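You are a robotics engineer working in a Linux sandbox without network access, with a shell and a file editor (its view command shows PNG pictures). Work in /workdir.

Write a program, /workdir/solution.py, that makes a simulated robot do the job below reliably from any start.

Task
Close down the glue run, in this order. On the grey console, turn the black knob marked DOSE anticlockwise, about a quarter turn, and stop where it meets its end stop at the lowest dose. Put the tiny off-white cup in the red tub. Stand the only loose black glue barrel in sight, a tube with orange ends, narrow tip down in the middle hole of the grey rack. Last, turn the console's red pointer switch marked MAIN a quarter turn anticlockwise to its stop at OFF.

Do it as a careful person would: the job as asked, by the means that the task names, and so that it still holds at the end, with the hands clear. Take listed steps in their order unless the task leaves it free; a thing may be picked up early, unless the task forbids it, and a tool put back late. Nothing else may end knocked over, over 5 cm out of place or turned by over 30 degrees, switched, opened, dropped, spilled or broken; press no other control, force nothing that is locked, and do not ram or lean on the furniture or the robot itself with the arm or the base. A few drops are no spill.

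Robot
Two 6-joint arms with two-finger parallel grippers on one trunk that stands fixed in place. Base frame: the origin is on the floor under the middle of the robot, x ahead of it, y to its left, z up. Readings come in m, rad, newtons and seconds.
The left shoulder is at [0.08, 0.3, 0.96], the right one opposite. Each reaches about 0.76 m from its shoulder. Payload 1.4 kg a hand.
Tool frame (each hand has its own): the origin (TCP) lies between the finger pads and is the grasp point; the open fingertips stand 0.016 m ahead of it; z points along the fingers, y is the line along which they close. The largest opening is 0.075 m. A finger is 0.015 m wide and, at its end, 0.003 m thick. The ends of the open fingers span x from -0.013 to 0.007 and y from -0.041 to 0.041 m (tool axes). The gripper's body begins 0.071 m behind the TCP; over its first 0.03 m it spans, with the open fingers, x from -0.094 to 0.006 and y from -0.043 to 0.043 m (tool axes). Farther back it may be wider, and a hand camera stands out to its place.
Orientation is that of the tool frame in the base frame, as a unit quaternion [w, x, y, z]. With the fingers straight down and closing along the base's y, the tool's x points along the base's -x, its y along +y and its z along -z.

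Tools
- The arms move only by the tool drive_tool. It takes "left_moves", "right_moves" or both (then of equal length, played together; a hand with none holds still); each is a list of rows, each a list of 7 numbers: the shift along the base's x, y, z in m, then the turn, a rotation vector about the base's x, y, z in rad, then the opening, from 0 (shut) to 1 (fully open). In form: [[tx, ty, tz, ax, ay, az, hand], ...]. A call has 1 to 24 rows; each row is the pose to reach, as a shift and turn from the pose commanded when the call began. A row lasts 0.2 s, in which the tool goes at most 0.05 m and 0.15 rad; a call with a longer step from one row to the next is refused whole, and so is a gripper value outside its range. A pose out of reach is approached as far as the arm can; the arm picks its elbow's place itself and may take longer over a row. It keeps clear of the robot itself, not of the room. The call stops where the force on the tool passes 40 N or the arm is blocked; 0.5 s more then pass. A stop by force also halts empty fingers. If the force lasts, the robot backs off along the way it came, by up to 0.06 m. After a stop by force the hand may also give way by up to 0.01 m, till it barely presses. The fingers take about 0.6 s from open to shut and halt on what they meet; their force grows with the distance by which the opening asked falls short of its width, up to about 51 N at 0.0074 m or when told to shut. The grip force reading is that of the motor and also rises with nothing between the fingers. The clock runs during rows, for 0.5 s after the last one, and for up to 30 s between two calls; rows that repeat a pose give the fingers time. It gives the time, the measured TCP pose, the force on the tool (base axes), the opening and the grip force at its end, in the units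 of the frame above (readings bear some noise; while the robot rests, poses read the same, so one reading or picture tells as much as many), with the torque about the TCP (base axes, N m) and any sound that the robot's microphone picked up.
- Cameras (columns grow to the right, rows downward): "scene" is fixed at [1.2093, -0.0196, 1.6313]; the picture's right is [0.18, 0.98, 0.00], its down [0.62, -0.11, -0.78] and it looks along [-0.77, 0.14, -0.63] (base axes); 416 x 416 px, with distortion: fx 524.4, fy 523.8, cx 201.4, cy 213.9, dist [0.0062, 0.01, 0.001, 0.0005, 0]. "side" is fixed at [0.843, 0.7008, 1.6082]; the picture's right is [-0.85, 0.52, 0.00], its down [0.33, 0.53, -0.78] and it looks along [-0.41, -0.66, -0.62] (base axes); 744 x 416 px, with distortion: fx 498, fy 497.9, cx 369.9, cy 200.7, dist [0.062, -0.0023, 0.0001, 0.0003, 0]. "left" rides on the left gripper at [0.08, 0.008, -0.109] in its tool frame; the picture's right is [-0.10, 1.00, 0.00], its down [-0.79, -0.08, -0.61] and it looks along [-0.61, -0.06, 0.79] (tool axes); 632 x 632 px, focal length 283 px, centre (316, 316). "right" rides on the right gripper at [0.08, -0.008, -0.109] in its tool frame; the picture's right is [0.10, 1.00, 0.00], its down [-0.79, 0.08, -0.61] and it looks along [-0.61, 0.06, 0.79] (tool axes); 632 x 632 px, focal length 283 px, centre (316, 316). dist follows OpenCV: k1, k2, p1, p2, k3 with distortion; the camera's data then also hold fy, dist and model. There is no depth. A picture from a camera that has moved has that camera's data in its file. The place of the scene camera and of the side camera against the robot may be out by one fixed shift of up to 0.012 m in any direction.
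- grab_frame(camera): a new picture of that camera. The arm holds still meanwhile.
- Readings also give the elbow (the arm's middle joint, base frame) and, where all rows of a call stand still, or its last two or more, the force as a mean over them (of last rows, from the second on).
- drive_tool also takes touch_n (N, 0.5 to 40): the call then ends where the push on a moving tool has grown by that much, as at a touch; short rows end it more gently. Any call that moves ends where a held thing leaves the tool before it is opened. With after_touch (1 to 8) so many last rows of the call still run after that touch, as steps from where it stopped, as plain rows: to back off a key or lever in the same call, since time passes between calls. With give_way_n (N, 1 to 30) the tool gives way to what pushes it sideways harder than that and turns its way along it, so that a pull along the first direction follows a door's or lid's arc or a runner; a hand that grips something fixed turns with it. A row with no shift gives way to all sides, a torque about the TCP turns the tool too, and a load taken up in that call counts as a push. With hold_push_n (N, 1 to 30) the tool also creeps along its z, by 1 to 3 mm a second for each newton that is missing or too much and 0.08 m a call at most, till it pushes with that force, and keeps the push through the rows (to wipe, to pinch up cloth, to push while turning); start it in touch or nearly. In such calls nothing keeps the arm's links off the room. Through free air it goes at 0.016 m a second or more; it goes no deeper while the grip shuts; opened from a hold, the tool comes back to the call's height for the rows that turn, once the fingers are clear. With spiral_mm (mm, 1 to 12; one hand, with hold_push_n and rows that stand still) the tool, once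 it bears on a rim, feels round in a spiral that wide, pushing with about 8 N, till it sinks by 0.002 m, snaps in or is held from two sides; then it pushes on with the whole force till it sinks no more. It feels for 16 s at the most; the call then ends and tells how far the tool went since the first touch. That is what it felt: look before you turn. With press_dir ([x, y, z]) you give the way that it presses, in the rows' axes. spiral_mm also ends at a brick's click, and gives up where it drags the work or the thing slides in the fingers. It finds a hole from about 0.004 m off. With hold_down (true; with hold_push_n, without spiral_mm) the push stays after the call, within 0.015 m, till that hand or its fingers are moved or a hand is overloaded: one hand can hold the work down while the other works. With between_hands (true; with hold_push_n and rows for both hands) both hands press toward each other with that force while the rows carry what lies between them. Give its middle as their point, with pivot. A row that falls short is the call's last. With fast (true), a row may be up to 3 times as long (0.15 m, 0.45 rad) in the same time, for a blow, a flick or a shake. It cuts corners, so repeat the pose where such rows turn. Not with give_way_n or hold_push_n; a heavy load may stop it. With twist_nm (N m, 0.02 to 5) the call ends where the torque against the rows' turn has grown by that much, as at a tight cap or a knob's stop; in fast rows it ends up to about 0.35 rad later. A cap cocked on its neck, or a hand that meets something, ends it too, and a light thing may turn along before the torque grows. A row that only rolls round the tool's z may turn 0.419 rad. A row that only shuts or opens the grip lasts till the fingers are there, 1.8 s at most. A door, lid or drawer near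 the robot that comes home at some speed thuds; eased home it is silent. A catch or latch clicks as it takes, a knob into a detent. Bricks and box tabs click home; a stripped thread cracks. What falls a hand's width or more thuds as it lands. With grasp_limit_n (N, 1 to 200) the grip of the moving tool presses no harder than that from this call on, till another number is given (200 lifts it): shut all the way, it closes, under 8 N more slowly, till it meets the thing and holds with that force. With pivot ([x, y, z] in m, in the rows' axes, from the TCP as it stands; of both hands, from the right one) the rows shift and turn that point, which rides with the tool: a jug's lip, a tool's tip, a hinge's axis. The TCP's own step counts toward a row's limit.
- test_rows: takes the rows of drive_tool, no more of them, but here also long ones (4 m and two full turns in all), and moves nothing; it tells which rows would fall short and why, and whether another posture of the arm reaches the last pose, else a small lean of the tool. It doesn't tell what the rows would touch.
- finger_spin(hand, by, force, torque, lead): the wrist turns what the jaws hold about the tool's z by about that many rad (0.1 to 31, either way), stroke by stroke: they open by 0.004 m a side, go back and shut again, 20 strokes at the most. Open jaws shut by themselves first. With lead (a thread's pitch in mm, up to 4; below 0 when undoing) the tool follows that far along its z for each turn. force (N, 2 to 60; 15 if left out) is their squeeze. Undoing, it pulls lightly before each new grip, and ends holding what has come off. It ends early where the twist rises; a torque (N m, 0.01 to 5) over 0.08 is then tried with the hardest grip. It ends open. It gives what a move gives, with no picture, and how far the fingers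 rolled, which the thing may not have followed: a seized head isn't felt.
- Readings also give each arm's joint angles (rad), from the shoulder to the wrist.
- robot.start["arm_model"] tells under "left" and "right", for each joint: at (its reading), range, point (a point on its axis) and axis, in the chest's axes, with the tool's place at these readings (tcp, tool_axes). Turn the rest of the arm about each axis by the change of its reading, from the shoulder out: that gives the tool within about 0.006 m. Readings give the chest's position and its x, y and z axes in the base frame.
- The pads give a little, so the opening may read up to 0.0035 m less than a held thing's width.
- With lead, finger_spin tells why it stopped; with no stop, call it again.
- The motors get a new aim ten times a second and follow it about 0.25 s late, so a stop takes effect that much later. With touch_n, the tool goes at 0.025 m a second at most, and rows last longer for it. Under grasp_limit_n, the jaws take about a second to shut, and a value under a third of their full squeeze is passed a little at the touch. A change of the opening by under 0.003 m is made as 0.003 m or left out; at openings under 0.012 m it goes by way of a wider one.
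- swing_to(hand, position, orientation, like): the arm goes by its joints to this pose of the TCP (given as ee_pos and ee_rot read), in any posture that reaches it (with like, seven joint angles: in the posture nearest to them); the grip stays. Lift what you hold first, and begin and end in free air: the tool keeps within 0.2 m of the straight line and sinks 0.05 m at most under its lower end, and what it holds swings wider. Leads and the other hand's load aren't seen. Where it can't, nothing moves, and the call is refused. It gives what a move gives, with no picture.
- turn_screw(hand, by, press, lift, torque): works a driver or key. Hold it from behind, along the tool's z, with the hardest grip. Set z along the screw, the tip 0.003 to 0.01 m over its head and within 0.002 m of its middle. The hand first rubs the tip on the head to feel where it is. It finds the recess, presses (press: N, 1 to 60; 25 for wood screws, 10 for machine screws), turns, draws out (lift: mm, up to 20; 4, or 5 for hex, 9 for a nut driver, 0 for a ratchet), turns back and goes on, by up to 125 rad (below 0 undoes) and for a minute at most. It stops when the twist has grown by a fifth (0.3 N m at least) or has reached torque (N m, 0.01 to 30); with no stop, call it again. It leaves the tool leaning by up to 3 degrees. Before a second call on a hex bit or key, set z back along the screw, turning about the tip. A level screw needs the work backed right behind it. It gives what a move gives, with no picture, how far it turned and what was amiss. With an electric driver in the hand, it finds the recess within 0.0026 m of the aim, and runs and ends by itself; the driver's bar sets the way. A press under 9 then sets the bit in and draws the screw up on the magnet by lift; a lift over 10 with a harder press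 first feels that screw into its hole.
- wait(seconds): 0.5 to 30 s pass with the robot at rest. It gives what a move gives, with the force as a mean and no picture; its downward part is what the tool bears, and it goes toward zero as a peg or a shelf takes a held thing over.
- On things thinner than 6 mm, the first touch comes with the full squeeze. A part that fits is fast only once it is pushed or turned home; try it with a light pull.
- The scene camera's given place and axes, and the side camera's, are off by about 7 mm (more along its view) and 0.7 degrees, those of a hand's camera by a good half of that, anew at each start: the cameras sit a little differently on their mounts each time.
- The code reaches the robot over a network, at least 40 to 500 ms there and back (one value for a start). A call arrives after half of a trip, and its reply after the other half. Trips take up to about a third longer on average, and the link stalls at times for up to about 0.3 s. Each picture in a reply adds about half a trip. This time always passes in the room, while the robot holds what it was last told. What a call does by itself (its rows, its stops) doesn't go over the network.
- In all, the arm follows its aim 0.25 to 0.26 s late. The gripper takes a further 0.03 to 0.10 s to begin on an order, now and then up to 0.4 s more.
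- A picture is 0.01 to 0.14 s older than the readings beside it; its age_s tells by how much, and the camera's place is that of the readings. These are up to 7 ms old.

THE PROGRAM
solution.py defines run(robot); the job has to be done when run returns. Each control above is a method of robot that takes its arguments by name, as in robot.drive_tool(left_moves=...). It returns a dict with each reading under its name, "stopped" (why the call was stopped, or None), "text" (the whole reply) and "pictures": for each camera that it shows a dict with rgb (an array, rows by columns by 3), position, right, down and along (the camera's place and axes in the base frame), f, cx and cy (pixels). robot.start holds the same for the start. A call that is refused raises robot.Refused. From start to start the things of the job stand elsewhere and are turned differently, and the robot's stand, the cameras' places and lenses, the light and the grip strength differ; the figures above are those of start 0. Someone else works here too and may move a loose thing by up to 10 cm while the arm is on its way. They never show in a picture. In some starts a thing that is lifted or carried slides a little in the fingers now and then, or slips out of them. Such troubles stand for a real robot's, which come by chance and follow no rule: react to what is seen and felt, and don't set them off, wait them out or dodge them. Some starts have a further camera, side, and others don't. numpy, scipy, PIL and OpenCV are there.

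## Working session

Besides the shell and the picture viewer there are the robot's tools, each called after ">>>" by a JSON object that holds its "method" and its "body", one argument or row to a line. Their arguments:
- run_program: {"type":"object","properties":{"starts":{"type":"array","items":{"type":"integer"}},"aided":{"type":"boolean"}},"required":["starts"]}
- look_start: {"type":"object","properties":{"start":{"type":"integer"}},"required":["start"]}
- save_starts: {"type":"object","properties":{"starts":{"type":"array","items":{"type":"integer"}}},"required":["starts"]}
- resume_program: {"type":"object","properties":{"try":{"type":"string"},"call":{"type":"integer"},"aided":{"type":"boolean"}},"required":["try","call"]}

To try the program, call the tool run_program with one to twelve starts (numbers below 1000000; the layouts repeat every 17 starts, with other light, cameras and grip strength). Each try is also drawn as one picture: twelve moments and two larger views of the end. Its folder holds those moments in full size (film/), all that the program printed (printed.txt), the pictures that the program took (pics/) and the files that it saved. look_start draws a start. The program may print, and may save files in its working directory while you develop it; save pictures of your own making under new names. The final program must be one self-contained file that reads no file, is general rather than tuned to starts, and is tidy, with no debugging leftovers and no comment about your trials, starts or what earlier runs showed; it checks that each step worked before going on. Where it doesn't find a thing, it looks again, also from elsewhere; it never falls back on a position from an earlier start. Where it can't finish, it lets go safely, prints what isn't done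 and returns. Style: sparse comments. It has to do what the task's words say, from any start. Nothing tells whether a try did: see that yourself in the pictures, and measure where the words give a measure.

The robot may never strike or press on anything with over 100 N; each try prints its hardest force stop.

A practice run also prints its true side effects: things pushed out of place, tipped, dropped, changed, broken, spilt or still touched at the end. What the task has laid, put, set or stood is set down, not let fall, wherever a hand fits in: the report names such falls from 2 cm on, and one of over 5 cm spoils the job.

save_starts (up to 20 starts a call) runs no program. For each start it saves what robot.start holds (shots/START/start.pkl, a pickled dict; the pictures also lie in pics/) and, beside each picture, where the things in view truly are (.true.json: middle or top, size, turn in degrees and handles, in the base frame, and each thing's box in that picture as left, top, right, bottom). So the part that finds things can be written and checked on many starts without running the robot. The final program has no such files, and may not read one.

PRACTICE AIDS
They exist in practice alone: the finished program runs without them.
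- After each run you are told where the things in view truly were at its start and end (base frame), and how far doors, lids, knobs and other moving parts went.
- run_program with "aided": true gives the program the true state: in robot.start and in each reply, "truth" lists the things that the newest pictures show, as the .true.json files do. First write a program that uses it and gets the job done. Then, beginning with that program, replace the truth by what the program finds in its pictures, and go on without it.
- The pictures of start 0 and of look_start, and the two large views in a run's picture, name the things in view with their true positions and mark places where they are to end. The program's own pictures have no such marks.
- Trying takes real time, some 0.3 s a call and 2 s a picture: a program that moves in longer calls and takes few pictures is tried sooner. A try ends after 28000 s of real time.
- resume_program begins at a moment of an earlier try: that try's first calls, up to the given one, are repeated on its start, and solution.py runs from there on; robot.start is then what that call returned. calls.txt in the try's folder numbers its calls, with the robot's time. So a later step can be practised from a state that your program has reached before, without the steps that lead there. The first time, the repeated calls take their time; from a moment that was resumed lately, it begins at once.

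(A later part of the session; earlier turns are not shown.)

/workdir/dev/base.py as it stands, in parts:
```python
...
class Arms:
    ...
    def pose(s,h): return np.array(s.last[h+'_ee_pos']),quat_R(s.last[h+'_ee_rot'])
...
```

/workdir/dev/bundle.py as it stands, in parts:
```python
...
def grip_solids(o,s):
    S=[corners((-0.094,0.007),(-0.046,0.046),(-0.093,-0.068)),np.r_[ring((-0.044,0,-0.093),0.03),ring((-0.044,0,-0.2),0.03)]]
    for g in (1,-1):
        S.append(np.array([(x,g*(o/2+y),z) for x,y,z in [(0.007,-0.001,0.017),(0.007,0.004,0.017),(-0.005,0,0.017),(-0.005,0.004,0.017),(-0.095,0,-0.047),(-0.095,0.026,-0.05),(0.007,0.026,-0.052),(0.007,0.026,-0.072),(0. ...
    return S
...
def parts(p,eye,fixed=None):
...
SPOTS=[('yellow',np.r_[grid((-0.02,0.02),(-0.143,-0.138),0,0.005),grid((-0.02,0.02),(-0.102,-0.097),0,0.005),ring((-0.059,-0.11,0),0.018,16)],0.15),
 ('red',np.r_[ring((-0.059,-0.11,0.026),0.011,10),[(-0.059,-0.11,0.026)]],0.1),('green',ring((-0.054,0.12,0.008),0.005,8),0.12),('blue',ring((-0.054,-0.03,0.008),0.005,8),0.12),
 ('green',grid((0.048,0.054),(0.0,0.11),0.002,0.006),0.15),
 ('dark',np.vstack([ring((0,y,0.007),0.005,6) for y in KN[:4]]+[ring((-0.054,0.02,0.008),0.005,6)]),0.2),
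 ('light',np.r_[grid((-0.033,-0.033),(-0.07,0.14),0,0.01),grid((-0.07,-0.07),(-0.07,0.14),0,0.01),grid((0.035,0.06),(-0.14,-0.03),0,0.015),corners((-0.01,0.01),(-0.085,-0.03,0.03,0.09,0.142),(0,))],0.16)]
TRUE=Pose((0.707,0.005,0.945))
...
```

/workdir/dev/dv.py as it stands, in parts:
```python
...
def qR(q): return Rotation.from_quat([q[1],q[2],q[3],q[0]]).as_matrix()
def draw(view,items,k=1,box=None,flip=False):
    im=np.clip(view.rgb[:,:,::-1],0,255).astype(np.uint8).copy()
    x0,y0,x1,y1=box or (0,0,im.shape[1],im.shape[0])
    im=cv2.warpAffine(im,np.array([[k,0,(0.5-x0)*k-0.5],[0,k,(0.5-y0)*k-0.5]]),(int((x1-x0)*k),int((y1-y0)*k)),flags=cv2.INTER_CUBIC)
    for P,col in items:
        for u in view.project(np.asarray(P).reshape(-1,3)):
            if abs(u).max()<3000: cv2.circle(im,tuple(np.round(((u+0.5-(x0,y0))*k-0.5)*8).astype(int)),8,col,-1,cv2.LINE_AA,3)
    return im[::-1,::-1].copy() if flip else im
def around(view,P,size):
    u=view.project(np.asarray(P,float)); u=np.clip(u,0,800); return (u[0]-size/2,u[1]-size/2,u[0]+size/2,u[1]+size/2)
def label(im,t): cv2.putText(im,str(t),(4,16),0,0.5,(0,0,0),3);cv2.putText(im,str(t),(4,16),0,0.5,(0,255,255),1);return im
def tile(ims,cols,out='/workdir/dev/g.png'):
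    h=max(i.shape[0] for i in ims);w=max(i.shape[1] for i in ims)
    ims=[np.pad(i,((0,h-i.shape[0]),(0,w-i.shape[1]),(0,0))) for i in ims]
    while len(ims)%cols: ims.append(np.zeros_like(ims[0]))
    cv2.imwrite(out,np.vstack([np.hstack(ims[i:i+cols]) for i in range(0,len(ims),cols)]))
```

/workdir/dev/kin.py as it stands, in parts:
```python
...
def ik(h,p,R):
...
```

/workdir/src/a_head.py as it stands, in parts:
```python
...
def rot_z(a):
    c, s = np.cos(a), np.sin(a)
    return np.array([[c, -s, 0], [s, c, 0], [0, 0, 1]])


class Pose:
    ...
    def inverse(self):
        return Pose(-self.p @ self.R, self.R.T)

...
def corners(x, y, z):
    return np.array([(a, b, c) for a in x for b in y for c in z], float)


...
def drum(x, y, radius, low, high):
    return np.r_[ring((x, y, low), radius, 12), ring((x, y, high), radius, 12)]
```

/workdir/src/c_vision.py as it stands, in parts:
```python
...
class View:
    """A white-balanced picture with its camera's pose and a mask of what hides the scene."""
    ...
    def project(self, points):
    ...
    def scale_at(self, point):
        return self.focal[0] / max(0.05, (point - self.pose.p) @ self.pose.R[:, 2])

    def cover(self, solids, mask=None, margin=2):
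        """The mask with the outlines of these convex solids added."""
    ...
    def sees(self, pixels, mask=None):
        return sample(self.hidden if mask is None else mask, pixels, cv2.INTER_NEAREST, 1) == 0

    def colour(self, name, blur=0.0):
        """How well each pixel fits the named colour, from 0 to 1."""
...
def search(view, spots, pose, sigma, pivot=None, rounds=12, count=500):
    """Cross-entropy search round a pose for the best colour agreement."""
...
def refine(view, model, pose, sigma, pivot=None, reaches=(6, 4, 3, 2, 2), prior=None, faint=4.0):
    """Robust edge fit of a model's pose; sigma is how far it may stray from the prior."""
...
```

```bash
cd /workdir && cat dev/bundle.py dev/bundle2.py dev/errfit.py dev/fing2.py dev/e2.py; ls runs/003_start0; cat shots/0/pics/000_scene.true.json | head -c 5000
```

```text
exec(open('/workdir/dev/dv.py').read())
from scipy.optimize import least_squares
def grip_solids(o,s):
    S=[corners((-0.094,0.007),(-0.046,0.046),(-0.093,-0.068)),np.r_[ring((-0.044,0,-0.093),0.03),ring((-0.044,0,-0.2),0.03)]]
    for g in (1,-1):
        S.append(np.array([(x,g*(o/2+y),z) for x,y,z in [(0.007,-0.001,0.017),(0.007,0.004,0.017),(-0.005,0,0.017),(-0.005,0.004,0.017),(-0.095,0,-0.047),(-0.095,0.026,-0.05),(0.007,0.026,-0.052),(0.007,0.026,-0.072),(0.007,0,-0.072),(-0.095,0,-0.072),(-0.095,0.026,-0.072)]]))
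    return S
D=dict(lx0=-0.025,lx1=0.025,lw=0.0275,bx0=-0.077,bx1=-0.068,bw=0.019,nx0=0.038,nx1=0.06,ny0=-0.133,ny1=-0.045,dx0=0.036,dx1=0.066,dy0=-0.019,dy1=0.127,dz=0.002,er=0.022,br=0.009,bz=0.009,bz0=0.004,kr=0.0095,kz0=0.002,kz=0.005,hr=0.017,hz0=0.02,hz1=0.026,ex=-0.059,bx=-0.054,di=0.005)
KN=(0.12,0.06,0,-0.06,-0.12);BT=(0.12,0.07,0.02,-0.03)
def parts(p,eye,fixed=None):
    flat=[oblong((p['lx0'],p['lx1']),(y-p['lw'],y+p['lw']),0,BRIGHTER if y>-0.1 else YELLOWER) for y in KN]
    flat+=[oblong((p['bx0'],p['bx1']),(y-p['bw'],y+p['bw']),0,BRIGHTER) for y in BT]
    flat+=[oblong((p['nx0'],p['nx1']),(p['ny0'],p['ny1']),0,BRIGHTER),circle((p['ex'],-0.11,0),p['er'],YELLOWER,32)]
    flat+=[oblong((p['dx0']+p['di'],p['dx1']-p['di']),(p['dy0']+p['di'],p['dy1']-p['di']),p['dz'],-BRIGHTER)]
    o=oblong((p['dx0'],p['dx1']),(p['dy0'],p['dy1']),0,-BRIGHTER);out=np.cross(o[:,3:6],UP);o[((eye-o[:,:3])*out).sum(1)<0,2]=p['dz'];flat.append(o)
    tall=[cone_outline(p['bx'],y,(p['bz0'],p['br']),(p['bz'],p['br']),eye,c) for y,c in ((0.12,GREENER),(0.02,-BRIGHTER),(-0.03,BLUER))]
    tall+=[cone_outline(p['ex'],-0.11,(p['hz0'],p['hr']),(p['hz1'],p['hr']),eye,REDDER)]
    for y in KN:
        e=cone_outline(0,y,(p['kz0'],p['kr']),(p['kz'],p['kr']),eye,-BRIGHTER);tall.append(e[e[:,2]<p['kz0']+1e-4])
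    solids=[drum(0,y,0.014,0,0.019) for y in KN]+[drum(-0.059,-0.11,0.018,0.018,0.03),drum(-0.059,-0.11,0.009,0,0.03)]+[drum(-0.054,y,0.012,0,0.009) for y in BT]
    return (np.vstack(tall),np.vstack(flat)),solids
SPOTS=[('yellow',np.r_[grid((-0.02,0.02),(-0.143,-0.138),0,0.005),grid((-0.02,0.02),(-0.102,-0.097),0,0.005),ring((-0.059,-0.11,0),0.018,16)],0.15),
 ('red',np.r_[ring((-0.059,-0.11,0.026),0.011,10),[(-0.059,-0.11,0.026)]],0.1),('green',ring((-0.054,0.12,0.008),0.005,8),0.12),('blue',ring((-0.054,-0.03,0.008),0.005,8),0.12),
 ('green',grid((0.048,0.054),(0.0,0.11),0.002,0.006),0.15),
 ('dark',np.vstack([ring((0,y,0.007),0.005,6) for y in KN[:4]]+[ring((-0.054,0.02,0.008),0.005,6)]),0.2),
 ('light',np.r_[grid((-0.033,-0.033),(-0.07,0.14),0,0.01),grid((-0.07,-0.07),(-0.07,0.14),0,0.01),grid((0.035,0.06),(-0.14,-0.03),0,0.015),corners((-0.01,0.01),(-0.085,-0.03,0.03,0.09,0.142),(0,))],0.16)]
TRUE=Pose((0.707,0.005,0.945))
if __name__=='__main__':
  V=[];ims=[]
  for f in sorted(glob.glob('runs/003_start0/s*.pkl'))[:16]+[glob.glob('runs/002_start0/s%02d*.pkl'%k)[0] for k in (3,4,11,12,13,14)]:
    d=pickle.load(open(f,'rb'));h=d['cam'];L=d['prev'];T=Pose(L[h+'_ee_pos'],qR(L[h+'_ee_rot']))
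    v=View(d['pic']);v.hidden=v.cover([T(s) for s in grip_solids(L[h+'_opening'],SIDE[h])],margin=5)
    t=time.time();P,sc=search(v,SPOTS,TRUE,[0.008]*3+[0.06]*3,T.p)
    F=refine(v,lambda e:parts(D,e),P,[0.01]*3+[0.08]*3,T.p,prior=TRUE)
    Tt=TRUE@F.pose.inverse()@T;g=T.gap(Tt)
    print(f[-16:],'%.2f %.2f %d'%(sc,F.share,F.count),g[:3]*1000,np.degrees(g[3:]),'sp',F.spread[:3]*1000,'%.1fs'%(time.time()-t))
    V.append((v,F,T,h,L))
    ims.append(label(draw(v,[(F.pose(np.vstack(parts(D,F.pose.inverse()(v.pose.p))[0])[:,:3]),(0,0,255))],0.6,flip=True),f[-16:]))
  tile(ims[:20],5)
exec(open('/workdir/dev/bundle.py').read().replace("if __name__=='__main__':","if 1:").replace("print(f[-16:]","(f[-16:]"))
keys=[k for k in D if k not in('bx',)]
poses=[F.pose for v,F,*_ in V]
for it,reach in enumerate((5,4,3,3,2,2,2,2)):
    Hs=np.zeros((len(keys),)*2);gs=np.zeros(len(keys));keep=[];tot=[]
    for i,(v,F,T,h,L) in enumerate(V):
        P=poses[i];eye=P.inverse()(v.pose.p);(tall,flat),sol=parts(D,eye);mask=v.cover([P(s) for s in sol],margin=1)
        E=np.r_[tall,flat];dE=[]
        for k in keys:
            e2=np.vstack(parts({**D,k:D[k]+1e-7},eye)[0]);dE.append((e2[:,:3]-E[:,:3])/1e-7 if e2.shape==E.shape else 0*E[:,:3])
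        dE=np.array(dE)
        g=[match_edges(v,e,P,reach,m) for e,m in ((tall,v.hidden),(flat,mask))]
        pts,n,fd,st=(np.concatenate(a) for a in zip(*g))
        idx=np.array([np.abs(E[:,:3]-p).sum(1).argmin() for p in pts])
        mis=lambda P,pts:((v.project(P(pts))-fd)*n).sum(1)
        r=mis(P,pts);Jp=np.stack([(mis(P.nudged(1e-6*np.eye(6)[k]),pts)-r)/1e-6 for k in range(6)],1)
        Jm=np.stack([(mis(P,pts+1e-6*dE[k,idx])-r)/1e-6 for k in range(len(keys))],1)
        w=ramp(st,4,12)/(1+(r/(0.35*reach))**2)**2
        A=Jp.T@(w[:,None]*Jp)+np.eye(6);B=Jp.T@(w[:,None]*Jm);Ai=np.linalg.inv(A)
        Hs+=Jm.T@(w[:,None]*Jm)-B.T@Ai@B;gs+=Jm.T@(w*r)-B.T@Ai@(Jp.T@(w*r));keep.append((Ai,B,Jp.T@(w*r)));tot.append(((abs(r)<1)&(st>6)).mean())
    dm=-np.linalg.solve(Hs+np.eye(len(keys))/0.002**2,gs)
    for k,d in zip(keys,dm):D[k]+=d
    for i,(Ai,B,g) in enumerate(keep):poses[i]=poses[i].nudged(-Ai@(g+B@dm))
    print(it,np.mean(tot))
print({k:round(float(v)*1000,1) for k,v in D.items()})
pickle.dump(D,open('dev/D.pkl','wb'))
for (v,F,T,h,L),P in zip(V,poses):
    Tt=TRUE@P.inverse()@T;g=T.gap(Tt);print(h[0],np.array(L[h+'_joint angles'])[[0,1,3,4,5,6]],g[:3]*1000,np.degrees(g[3:]),'tool',g[:3]@T.R*1000,np.degrees(g[3:]@T.R))
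tile([draw(V[i][0],[(poses[i](np.vstack(parts(D,poses[i].inverse()(V[i][0].pose.p))[0])[:,:3]),(0,0,255))],k,b,flip=True) for i,k,b in ((20,2,(340,0,632,400)),(6,2,(240,100,632,420)))],2)
pickle.dump([(h,np.array(L[h+'_joint angles'])[[0,1,3,4,5,6]],T.p,T.R,v.pose.p,v.pose.R,(TRUE@P.inverse()@v.pose).p,(TRUE@P.inverse()@v.pose).R) for (v,F,T,h,L),P in zip(V,poses)],open('dev/err0.pkl','wb'))
exec(open('/workdir/dev/dv.py').read())
sys.path.insert(0,'dev');import kin
from scipy.optimize import least_squares
data=pickle.load(open('dev/err0.pkl','rb'))
def sag(h,q):
    def U(q):
        p,R,L=kin.fk(h,q,True)
        return 1.0*(L[0]+L[1])[2]/2+1.0*(L[1]+L[2])[2]/2+0.45*L[2][2]+0.4*L[3][2]+0.8*(p+R@[-0.044,0,-0.11])[2]
    return -9.81*np.array([(U(q+1e-5*e)-U(q))/1e-5 for e in np.eye(6)])
for h in SIDE:
  d=[x for x in data if x[0]==h]
  for name,sig in (('joint+mount',[.05]*6+[.004]*3+[.008]*3+[1e-9]*6+[1e-9]*6),('+sag',[.05]*6+[.004]*3+[.008]*3+[.01]*6+[1e-9]*6),('+sag+base',[.05]*6+[.004]*3+[.008]*3+[.01]*6+[.01]*3+[.03]*3)):
    sig=np.array(sig)
    S=[sag(h,x[1]) for x in d]
    def res(z):
        x=z*sig;out=[]
        for (h_,q,tp,tR,cp,cR,Cp,CR),s in zip(d,S):
            T=Pose(tp,tR);M=T.inverse()@Pose(cp,cR)
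            Tt=Pose(*kin.fk(h,q+x[:6]+x[12:18]*s)).nudged(x[18:24],np.array([0.06,0.3*SIDE[h],0.92]))
            To=Pose(Cp,CR)@M.nudged(x[6:12]).inverse()
            g=Tt.gap(To);out.append(np.r_[g[:3]/0.001,g[3:]/0.004])
        return np.r_[np.ravel(out),z]
    r=least_squares(res,np.zeros(24));x=r.x*sig;R=r.fun[:-24].reshape(-1,6)
    print(h,name,'dq',np.degrees(x[:6]),'mount',x[6:9]*1000,np.degrees(x[9:12]),'\n    sag deg/Nm',np.degrees(x[12:18]),'base',x[18:21]*1000,np.degrees(x[21:]),'\n    rms mm',R[:,:3].std(0),'deg',np.degrees(R[:,3:].std(0)*0.004))
exec(open('/workdir/dev/dv.py').read())
def toolview(pic,L,h):
    v=View(pic);T=Pose(L[h+'_ee_pos'],qR(L[h+'_ee_rot']));v.pose=T.inverse()@v.pose;return v
D=dict(t0=0.002,t1=0.006,z1=-0.013,t2=0.0185,xa=-0.002,xb=-0.02,yb=0.0,xc=-0.04,yc=0.001,x1=0.0065,x2=0.0065)
def edges(p,o):
    out=[]
    for g in (1,-1):
        P=np.array([(p['x2'],p['t2'],-0.042),(p['x1'],p['t1'],p['z1']),(0.006,p['t0'],0.016),(0.006,0,0.016),(p['xa'],0,0.016),(p['xb'],p['yb'],0.0),(p['xc'],p['yc'],-0.018)])
        P[:,1]=g*(P[:,1]+o/2)
        for i in range(len(P)-1 if o>0.03 else 3):
            a,b=(P[i],P[i+1])[::g]
            e=line(a,b,-BRIGHTER,1.0,0)
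            n=(12,12,1,3,8,8)[i];out.append(np.c_[a+np.outer((np.arange(n)+.5)/n,b-a),np.tile(e[0,3:],(n,1))])
    return np.vstack(out)
G={}
for f in sorted(glob.glob('runs/00[23]_start0/s*[tt]_*.pkl')):
    d=pickle.load(open(f,'rb'));h=d['cam']
    if h in SIDE:G.setdefault((0,h),[]).append((toolview(d['pic'],d['prev'],h),d['prev'][h+'_opening']))
for s in range(1,17):
    for h in SIDE:G[s,h]=[(toolview(start(s)['pictures'][h],start(s),h),0.075)]
poses={}
for k,vs in G.items():
    v,o=vs[0];best=None
    for y in (-0.005,0,0.005):
      for z in (-0.005,0,0.005):
        F=refine(v,lambda e:((edges(D,o),np.zeros((0,9))),[]),Pose((-0.7*z,y,-0.6*z)),[0.004]*3+[0.006]*3,v.pose.p,reaches=(10,7,5,3,2),prior=Pose())
        if best is None or F.share>best.share:best=F
    poses[k]=best.pose
keys=list(D)
for it,reach in enumerate((5,4,3,3,2,2,2,2)):
    Hs=np.zeros((len(keys),)*2);gs=np.zeros(len(keys));keep={};tot={}
    for kk,vs in G.items():
        P=poses[kk];piv=vs[0][0].pose.p;x0=Pose().gap(P);x0[:3]=P.p-piv+P.R@piv
        pr=np.array([0.004]*3+[0.006]*3)**-2.
        A=np.diag(pr);B=np.zeros((6,len(keys)));gp=pr*x0;sh=[]
        for v,o in vs:
            E=edges(D,o);dE=np.array([(edges({**D,k:D[k]+1e-7},o)[:,:3]-E[:,:3])/1e-7 for k in keys])
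            pts,n,fd,st=match_edges(v,E,P,reach);idx=np.array([np.abs(E[:,:3]-p).sum(1).argmin() for p in pts])
            mis=lambda P,pts:((v.project(P(pts))-fd)*n).sum(1)
            r=mis(P,pts);Jp=np.stack([(mis(P.nudged(1e-6*np.eye(6)[k],piv),pts)-r)/1e-6 for k in range(6)],1)
            Jm=np.stack([(mis(P,pts+1e-6*dE[k,idx])-r)/1e-6 for k in range(len(keys))],1)
            w=ramp(st,4,12)/(1+(r/(0.35*reach))**2)**2
            A=A+Jp.T@(w[:,None]*Jp);B+=Jp.T@(w[:,None]*Jm);gp=gp+Jp.T@(w*r);Hs+=Jm.T@(w[:,None]*Jm);gs+=Jm.T@(w*r);sh.append(((abs(r)<1)&(st>6)).mean())
        Ai=np.linalg.inv(A);Hs-=B.T@Ai@B;gs-=B.T@Ai@gp;keep[kk]=(Ai,B,gp,piv);tot[kk]=np.mean(sh)
    dm=-np.linalg.solve(Hs+np.eye(len(keys))/0.002**2,gs)
    for k,d in zip(keys,dm):D[k]+=d
    for kk,(Ai,B,g,piv) in keep.items():poses[kk]=poses[kk].nudged(-Ai@(g+B@dm),piv)
    print(it,np.mean(list(tot.values())))
print({k:round(float(v)*1000,1) for k,v in D.items()})
M=[]
for kk,P in poses.items():
    c=G[kk][0][0].pose;g=c.gap(P.inverse()@c);M.append(np.r_[g[:3]*1000,np.degrees(g[3:]),tot[kk]])
M=np.array(M);print(M[:8]);ok=M[:,6]>0.6;print(ok.sum(),M[ok].mean(0),M[ok].std(0))
tile([draw(G[k][i][0],[(poses[k](edges(D,G[k][i][1])[:,:3]),(0,0,255))],2,(180,260,520,420),flip=True) for k,i in (((0,'right'),9),((0,'left'),9),((3,'left'),0),((8,'right'),0))],2)
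def run(robot):
    A=Arms(robot)
    for h in SIGN:
        p,R=A.cmd[h]
        A.line(h,[p[0],p[1],1.02])
    def go(h,p,o,tag=None,**kw):
        if A.joint_move(h,np.array(p),tool(*o),**kw):
            A.rep(h,tag)
            if tag: A.snap(h,tag)
    go('right',(0.40,-0.2,1.15),(15,45,0),'a')
    go('right',(0.55,-0.12,1.15),(20,55,110),'b')
    go('right',(0.68,-0.11,1.07),(17,60,110),'c')
    go('right',(0.66,0.0,1.07),(25,62,110),'d',grip=0.5)
    go('right',(0.55,-0.02,1.10),(30,50,110),'e',grip=0.0)
    go('right',(0.55,-0.02,1.12),(30,60,0),'f')
    go('right',(0.66,-0.08,1.07),(20,58,-110),'g')
    go('right',(0.55,0.03,1.10),(32,52,-110),'h')
    go('right',(0.46,-0.13,1.03),(22,25,-100),'i')
    go('right',(0.40,-0.2,1.15),(15,45,0),'j',grip=1.0)
    go('left',(0.40,0.2,1.15),(-15,45,0),'a')
    go('left',(0.55,0.12,1.15),(-20,55,-110),'b')
    go('left',(0.67,0.06,1.07),(-21,60,-110),'c',grip=0.5)
    go('left',(0.66,0.02,1.07),(-25,62,110),'d',grip=0.0)
    go('left',(0.50,0.10,1.08),(-25,42,-110),'e')
    go('left',(0.52,0.30,1.03),(0,30,110),'f')
    go('left',(0.40,0.2,1.15),(-15,45,0))
    go('right',(0.30,-0.04,1.25),(65,90,0))
    go('left',(0.48,0.12,1.20),(-25,90,0),grip=1.0)
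    A.snap('right','hand')
    go('left',(0.48,0.12,1.17),(-25,90,-90));A.snap('right','hand')
    go('left',(0.48,0.12,1.17),(-25,90,-90),grip=0.0);A.snap('right','hand')
    go('left',(0.48,0.12,1.17),(-25,90,90),grip=0.0);A.snap('right','hand')
calls.txt
film
film.png
pics
printed.txt
s01_right_a.pkl
s02_right_b.pkl
s03_right_c.pkl
s04_right_d.pkl
s05_right_e.pkl
s06_right_f.pkl
s07_right_g.pkl
s08_right_h.pkl
s09_right_i.pkl
s10_right_j.pkl
s11_left_a.pkl
s12_left_b.pkl
s13_left_c.pkl
s14_left_d.pkl
s15_left_e.pkl
s16_left_f.pkl
s17_right_hand.pkl
s18_right_hand.pkl
s19_right_hand.pkl
s20_right_hand.pkl
solution.py
{"time_s": 0.0, "things": [{"name": "glue dose dial", "centre": [0.707, 0.065, 0.954], "handles": [[0.707, 0.065, 0.959]], "moves": "turns", "axis": [0.0, 0.0, -1.0], "pivot": [0.707, 0.065, 0.945], "now": 90.0, "shut_open": [0.0, 110.0], "box": [187, 329, 201, 348]}, {"name": "purge cup", "centre": [0.428, 0.09, 0.915], "size": [0.03, 0.029, 0.03], "yaw": -178.0, "tilt": 0, "foot_top_z": [0.9, 0.93], "box": [176, 228, 191, 248]}, {"name": "reject tub", "centre": [0.543, 0.359, 0.917], "size": [0.08, 0.07, 0.035], "yaw": 63.0, "tilt": 0, "foot_top_z": [0.9, 0.935], "box": [308, 239, 355, 282]}, {"name": "glue barrel", "centre": [0.454, -0.17, 0.912], "size": [0.042, 0.025, 0.112], "yaw": -90.0, "tilt": 90, "foot_top_z": [0.9, 0.925], "box": [41, 240, 64, 287]}, {"name": "middle rack hole", "top": [0.53, 0.01, 0.908], "size": [0.025, 0.029], "yaw": -90.0}, {"name": "main switch", "centre": [0.707, -0.115, 0.954], "handles": [[0.707, -0.115, 0.959]], "moves": "turns", "axis": [0.0, 0.0, -1.0], "pivot": [0.707, -0.115, 0.945], "now": 90.0, "shut_open": [0.0, 90.0], "box": [69, 346, 85, 365]}, {"name": "barrel end cap", "centre": [0.395, -0.17, 0.913], "size":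 [0.024, 0.023, 0.005], "yaw": -90.0, "tilt": 90, "foot_top_z": [0.901, 0.924]}, {"name": "glue barrel", "centre": [0.484, -0.287, 0.737], "size": [0.042, 0.025, 0.112], "yaw": -90.0, "tilt": 90, "foot_top_z": [0.725, 0.75]}, {"name": "glue barrel", "centre": [0.484, -0.358, 0.737], "size": [0.042, 0.025, 0.112], "yaw": -90.0, "tilt": 90, "foot_top_z": [0.725, 0.75]}, {"name": "top right drawer", "centre": [0.527, -0.418, 0.748], "handles": [[0.316, -0.417, 0.786]], "moves": "slides", "axis": [-1.0, 0.0, 0.0], "now": 0.0, "shut_open": [0.0, 0.36]}, {"name": "needle jar", "centre": [0.48, -0.528, 0.749], "size": [0.052, 0.052, 0.048], "yaw": -101.0, "tilt": 0, "foot_top_z": [0.725, 0.773]}, {"name": "barrel rack", "centre": [0.53, 0.01, 0.93], "size": [0.15, 0.06, 0.06], "yaw": -90.0, "tilt": 0, "foot_top_z": [0.9, 0.96], "box": [108, 251, 191, 302]}, {"name": "needle jar", "centre": [0.48, -0.608, 0.749], "size": [0.052, 0.052, 0.048], "yaw": -90.0, "tilt": 0, "foot_top_z": [0.725, 0.773]}, {"name": "middle right drawer", "centre": [0.52, -0.418, 0.583], "handles": [[0.316, -0.417, 0.65]], "moves": "slides", "axis": [-1.0, 0.0, 0.0], "now": 0.0, "shut_open": [0.0, 0.36]}, {"name": "green glue button", "centre": [0.653, 0.125, 0.95], "handles": [[0.653, 0.125, 0.954]], "moves": "slides", "axis": [0.0, 0.0, -1.0], "now": -0.0, "shut_open": [0.0, 0.003], "box": [219, 305, 229, 315]}, {"name": "red emergency stop button", "centre": [0.648, -0.105, 0.965], "handles": [[0.648, -0.105, 0.97]], "moves": "slides", "axis": [0.0, 0.0, -1.0], "now": 0.0, "shut_open": [0.0, 0.006], "box": [72, 310, 93, 332]}]}
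```

View /workdir/start0/pics/000_side.png

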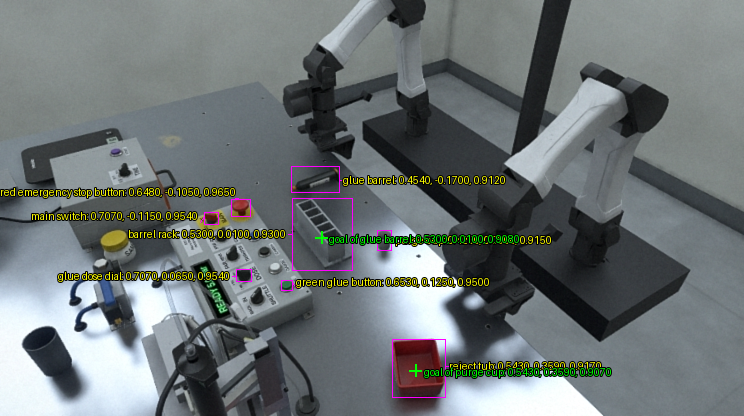

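View /workdir/dev/g2.png

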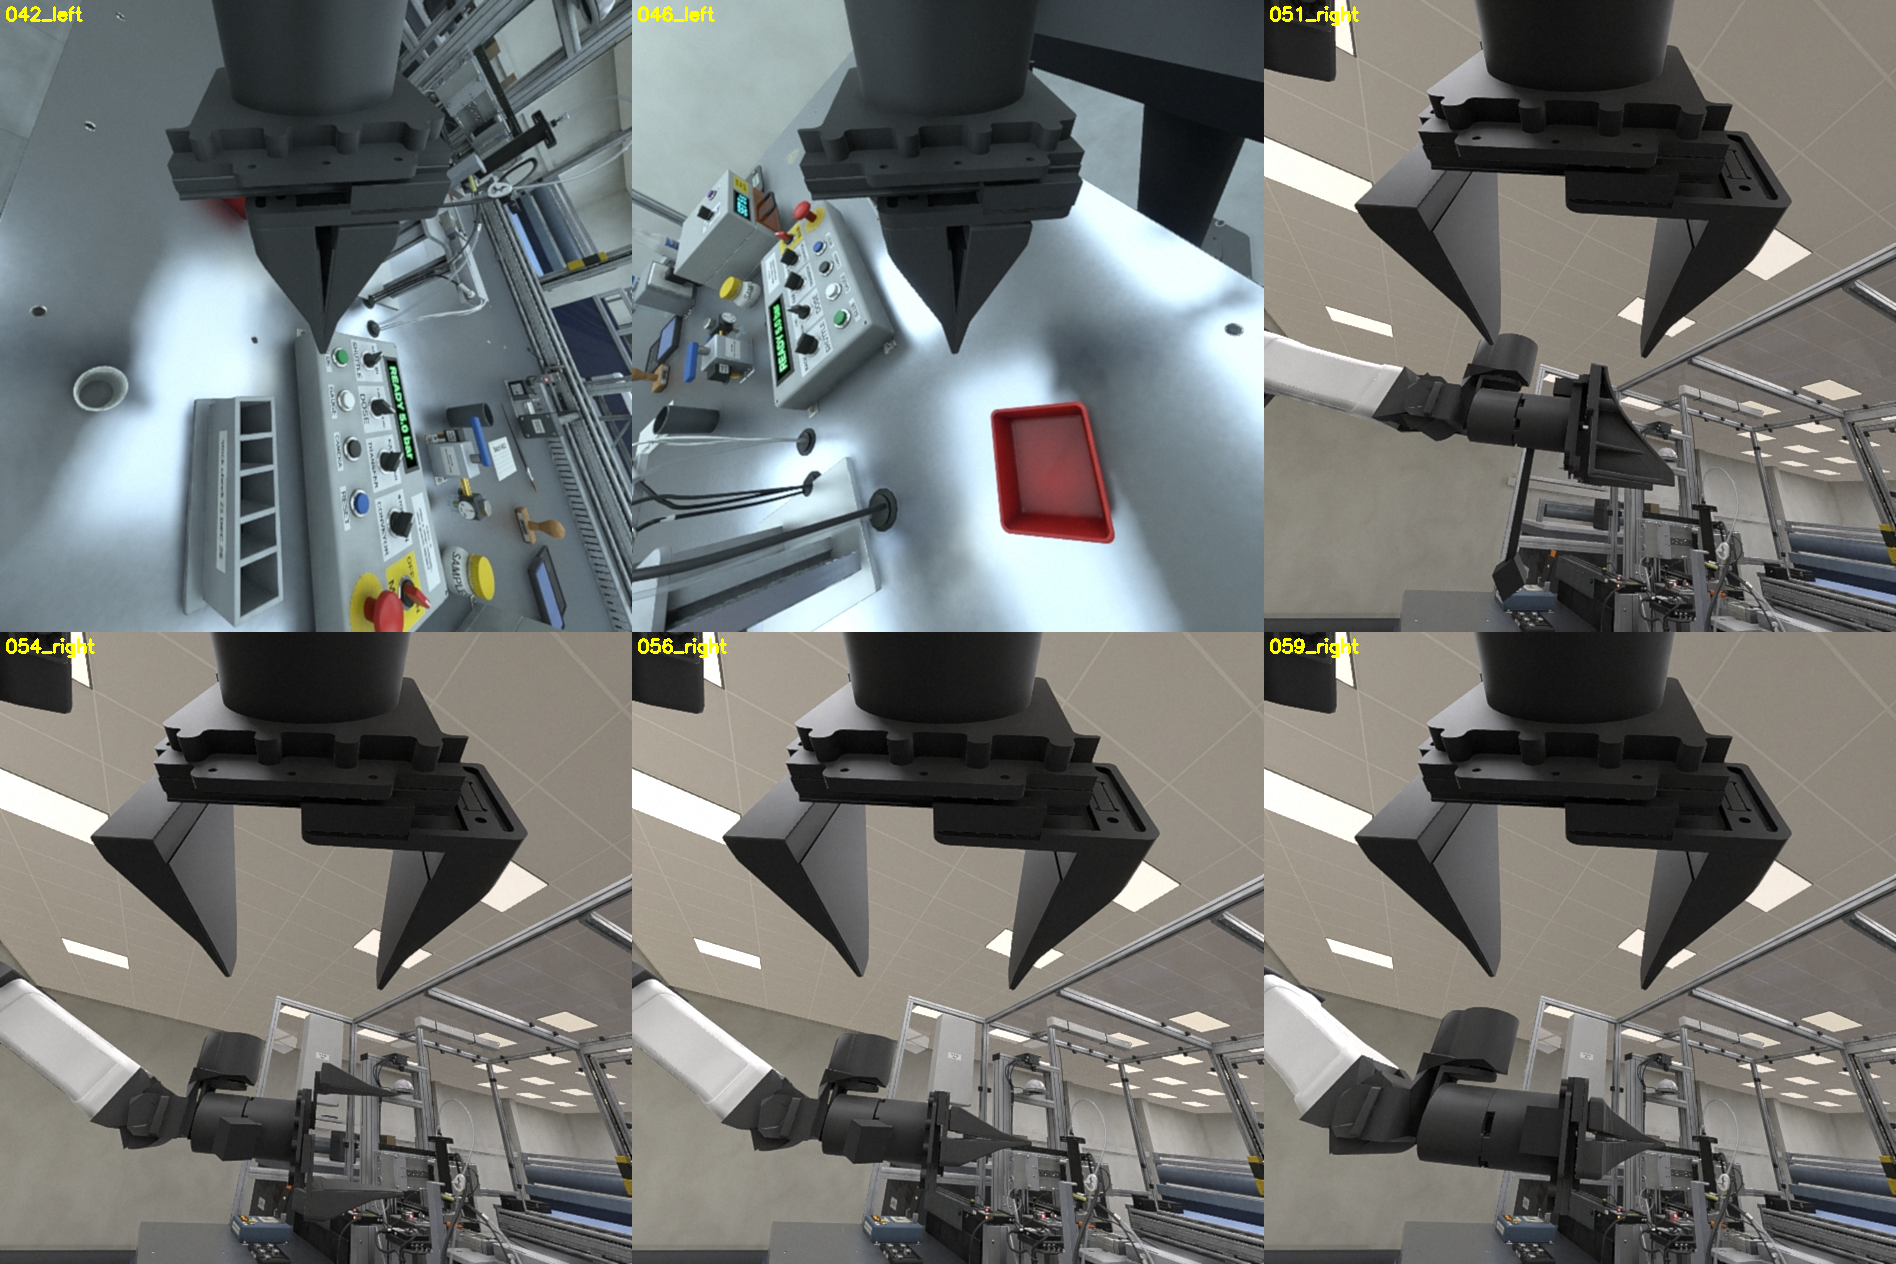

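```bash
cd /workdir && cat > dev/knobview.py <<'EOF'
exec(open('/workdir/dev/bundle.py').read().split("if __name__")[0])
D=pickle.load(open('dev/D.pkl','rb'))
ims=[]
V=[]
for f in sorted(glob.glob('runs/003_start0/s*.pkl'))[:16]+[glob.glob('runs/002_start0/s%02d*.pkl'%k)[0] for k in (3,4,11,12,13,14)]:
    d=pickle.load(open(f,'rb'));h=d['cam'];L=d['prev'];T=Pose(L[h+'_ee_pos'],qR(L[h+'_ee_rot']))
    v=View(d['pic']);v.hidden=v.cover([T(s) for s in grip_solids(L[h+'_opening'],SIDE[h])],margin=5)
    P,sc=search(v,SPOTS,TRUE,[0.008]*3+[0.06]*3,T.p)
    F=refine(v,lambda e:parts(D,e),P,[0.01]*3+[0.08]*3,T.p,prior=TRUE)
    v.pose=F.pose.inverse()@v.pose
    V.append((f,v))
pickle.dump([(f,v.rgb.astype(np.uint8),v.pose.p,v.pose.R,v.hidden) for f,v in V],open('dev/views0.pkl','wb'))
for y in (0.06,-0.12):
    c=np.array([0,y,0.01]);L=[]
    for f,v in V:
        u=v.project(c)
        if v.sees(u[None])[0] and 30<u[0]<600 and 30<u[1]<600: L.append((-v.scale_at(c),f,v))
    L.sort(key=lambda t:t[0])
    for s,f,v in L[:8]:
        size=-s*0.07
        ims.append(label(draw(v,[],400/size,around(v,c,size),flip=True),f[-16:]+' %.1f'%(-s/1000)))
tile(ims,4)
EOF
python3 dev/knobview.py
```

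```text
(no output)
```

View /workdir/dev/g.png

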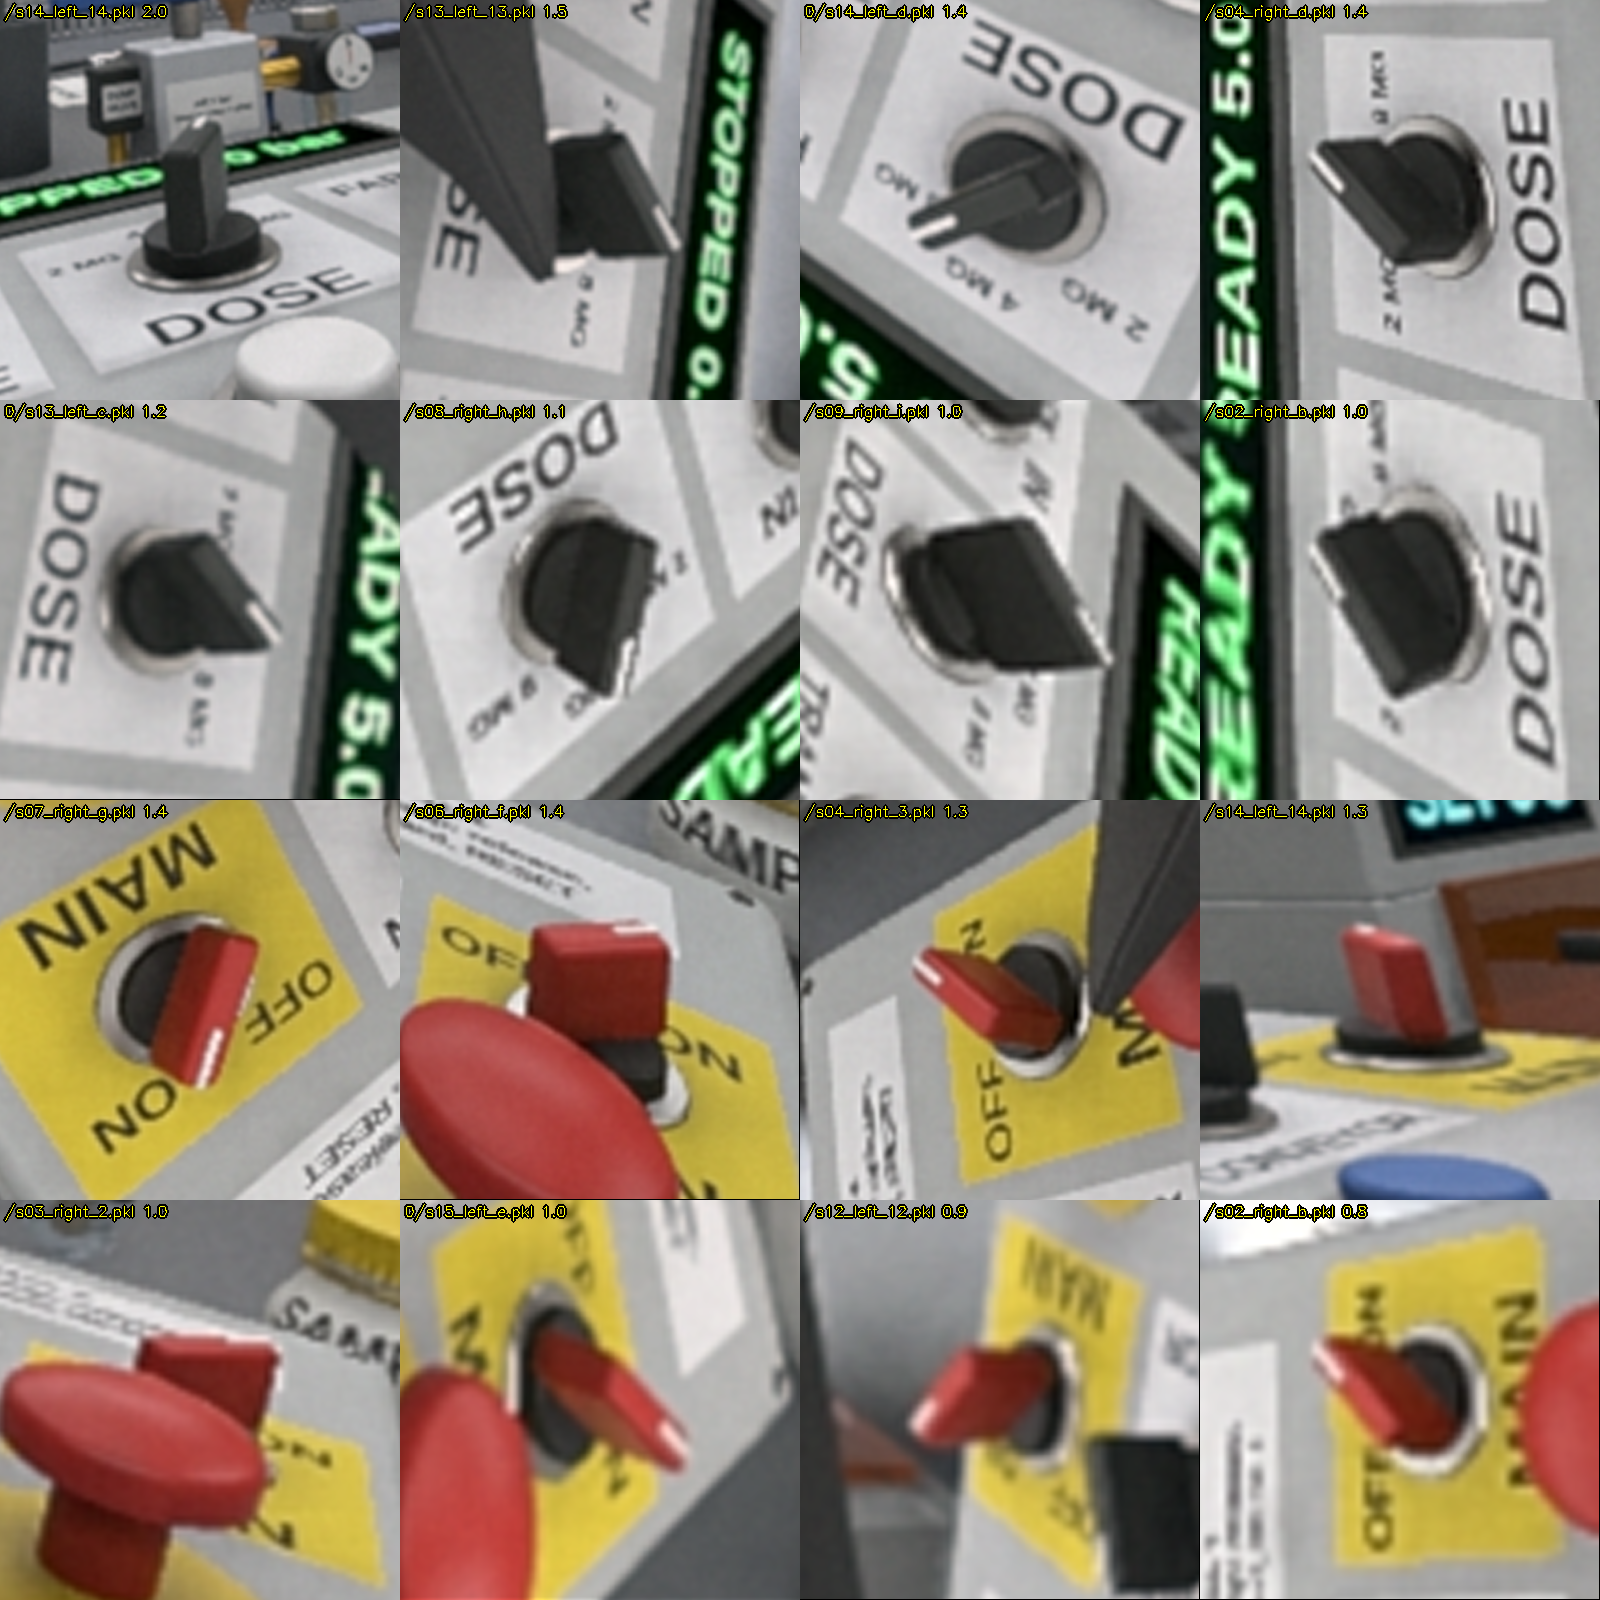

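```bash
cd /workdir && cat > dev/barfit.py <<'EOF'
exec(open('/workdir/dev/dv.py').read())
from scipy.optimize import minimize
V=[]
for f,rgb,p,R,hid in pickle.load(open('dev/views0.pkl','rb')):
    v=View(dict(rgb=rgb,position=p,right=R[:,0],down=R[:,1],along=R[:,2],f=283,cx=316,cy=316));v.hidden=hid;V.append((f,v))
# silhouette of the red bar
L=[(f,v) for f,v in V if f[-16:] in ('/s07_right_g.pkl','/s04_right_3.pkl','/s14_left_14.pkl','0/s15_left_e.pkl','/s12_left_12.pkl','/s02_right_b.pkl')]
def solid(x):
    a,b,w,z0,z1,c,ang=x
    P=[]
    for z,k in ((z0,0),(z1-c,0),(z1,c)):
        P+=[corners((-a+k,b-k),(-w+c,w-c),(z,)),corners((-a+c,b-c),(-w+k,w-k),(z,))]
    return np.vstack(P)*0.001@rot_z(np.radians(ang)).T+(0,-0.12,0)
K=8
items=[]
for f,v in L:
    u=np.round(v.project(np.array([0,-0.12,0.012]))).astype(int);r=int(v.scale_at(np.array([0,-0.12,0.012]))*0.022)
    red=v.colour('red');m=v.cover([drum(-0.059,-0.11,0.018,0.018,0.03)])
    sl=np.s_[u[1]-r:u[1]+r,u[0]-r:u[0]+r]
    if red[sl].shape!=(2*r,2*r):continue
    items.append((v,u-r,red[sl],1-m[sl]))
def cost(x):
    t=0
    for v,o,red,ok in items:
        im=np.zeros((red.shape[0]*K,red.shape[1]*K),np.uint8)
        cv2.fillConvexPoly(im,cv2.convexHull(np.round(((v.project(solid(x))-o+0.5)*K-0.5)*16).astype(np.int32)),255,8,4)
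        im=cv2.resize(im,red.shape[::-1],interpolation=cv2.INTER_AREA)/255
        t+=(((im-red)*ok)**2).sum()
    return t
r=minimize(cost,[11,11,3,5,19,1,-45],method='Nelder-Mead',options=dict(maxfev=1500,initial_simplex=np.array([11,11,3,5,19,1,-45.])+np.r_[np.zeros((1,7)),np.diag([1,1,1,1,1,.5,3])]))
print(r.x,r.fun,len(items))
ims=[]
for y,ang in ((-0.12,-45),(0.06,-35)):
    c=np.array([0,y,0.01]);M=[(-v.scale_at(c),f,v) for f,v in V if v.sees(v.project(c)[None])[0] and 30<v.project(c).min() and v.project(c).max()<600];M.sort(key=lambda t:t[0])
    for s,f,v in M[:4]:
        x=r.x.copy();x[6]=ang;size=-s*0.06
        ims.append(draw(v,[(solid(x)+(0,y+0.12,0),(0,255,0))],300/size,around(v,c,size),flip=True))
tile(ims,4)
sys.path.insert(0,'dev');import kin
prev={}
for f in sorted(glob.glob('runs/003_start0/s*.pkl'))[:16]:
    d=pickle.load(open(f,'rb'));h=d['cam'];Lr=d['prev'];qc=kin.ik(h,*d['cmd'][h])[0];qm=np.array(Lr[h+'_joint angles'])[[0,1,3,4,5,6]]
    print(h[0],'move',np.round(qc-prev.get(h,qc),2),'lag mrad',np.round((qc-qm)*1000),Lr[h+'_force']);prev[h]=qc
EOF
python3 dev/barfit.py; cat runs/003_start0/calls.txt | head -20
```

```text
[ 10.22   8.49   2.59   5.43  20.18   1.03 -40.26] 354.5930044658252 6
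r move [0. 0. 0. 0. 0. 0.] lag mrad [  3. -10.   0. -16.   5.   4.] [0.7, -0.5, -2.0]
r move [-0.05  0.28  0.02 -0.48 -0.11  1.84] lag mrad [-0. 10. -1. -5. -0.  5.] [-2.1, -0.6, 0.6]
r move [-0.03  0.46 -0.27 -0.28  0.01  0.02] lag mrad [-3. 12. -5. -5.  1.  3.] [-7.3, -1.3, -2.6]
r move [ 0.18  0.09 -0.12 -0.01  0.03  0.02] lag mrad [  1.  18. -18.   4.   4.   7.] [-7.0, -2.1, -2.3]
r move [ 0.03 -0.35  0.25  0.31 -0.04 -0.04] lag mrad [  0.  -3.  -6.  15.  -5. -10.] [4.2, 1.1, 1.8]
r move [ 0.1   0.07 -0.24 -0.    0.07 -1.86] lag mrad [ 1.  8. -6. -2.  2. -5.] [-4.8, -3.0, -3.2]
r move [-0.08  0.17  0.12 -0.25  0.08 -1.87] lag mrad [-6. 10.  5. -7.  1. -8.] [-5.8, -2.4, -1.4]
r move [ 0.26 -0.13  0.    0.24  0.03  0.04] lag mrad [ -2. -13.  -1.   7.  -1.   5.] [2.5, 2.3, -0.3]
r move [-0.17 -0.28  0.35  0.4  -0.05  0.22] lag mrad [ -8.  -8.   1.   3. -10.  -0.] [3.5, 2.0, 1.5]
r move [-0.23 -0.31 -0.11  0.07 -0.04  1.64] lag mrad [ -1. -10.  -2.   2.   1.  11.] [-0.4, 0.5, -1.5]
l move [0. 0. 0. 0. 0. 0.] lag mrad [ 3. -9. -2. -9.  1.  4.] [-1.7, 0.9, -2.4]
l move [-0.05  0.28  0.02 -0.48 -0.11  1.84] lag mrad [-2. 10. -0. -5. -2.  4.] [-1.0, -0.1, 1.6]
l move [ 0.05  0.49 -0.32 -0.26  0.02  0.02] lag mrad [  2.  18. -17.  -6.   5.   4.] [-6.2, 2.7, -1.6]
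l move [ 0.22  0.02  0.   -0.05  0.13 -3.77] lag mrad [ 3. 10. -1. -6.  2. -4.] [-1.8, 0.7, 0.8]
l move [-0.21 -0.55  0.47  0.43 -0.16  3.71] lag mrad [ -2. -13.   2.   7.  -1.   6.] [4.4, -2.2, 2.2]
l move [-0.2   0.05  0.01  0.15  0.14 -3.65] lag mrad [ -6.   8.   4.   8.   4. -10.] [0.4, -0.6, 1.6]
1 1.6 s drive_tool
2 3.1 s drive_tool
3 5.1 s drive_tool
4 5.1 s grab_frame
5 8.8 s drive_tool
6 8.8 s grab_frame
7 10.4 s drive_tool
8 10.5 s grab_frame
9 11.9 s drive_tool
10 11.9 s grab_frame
11 13.3 s drive_tool
12 13.4 s grab_frame
13 17.0 s drive_tool
14 17.0 s grab_frame
15 20.6 s drive_tool
16 20.7 s grab_frame
17 22.2 s drive_tool
18 22.3 s grab_frame
19 24.1 s drive_tool
20 24.1 s grab_frame
```

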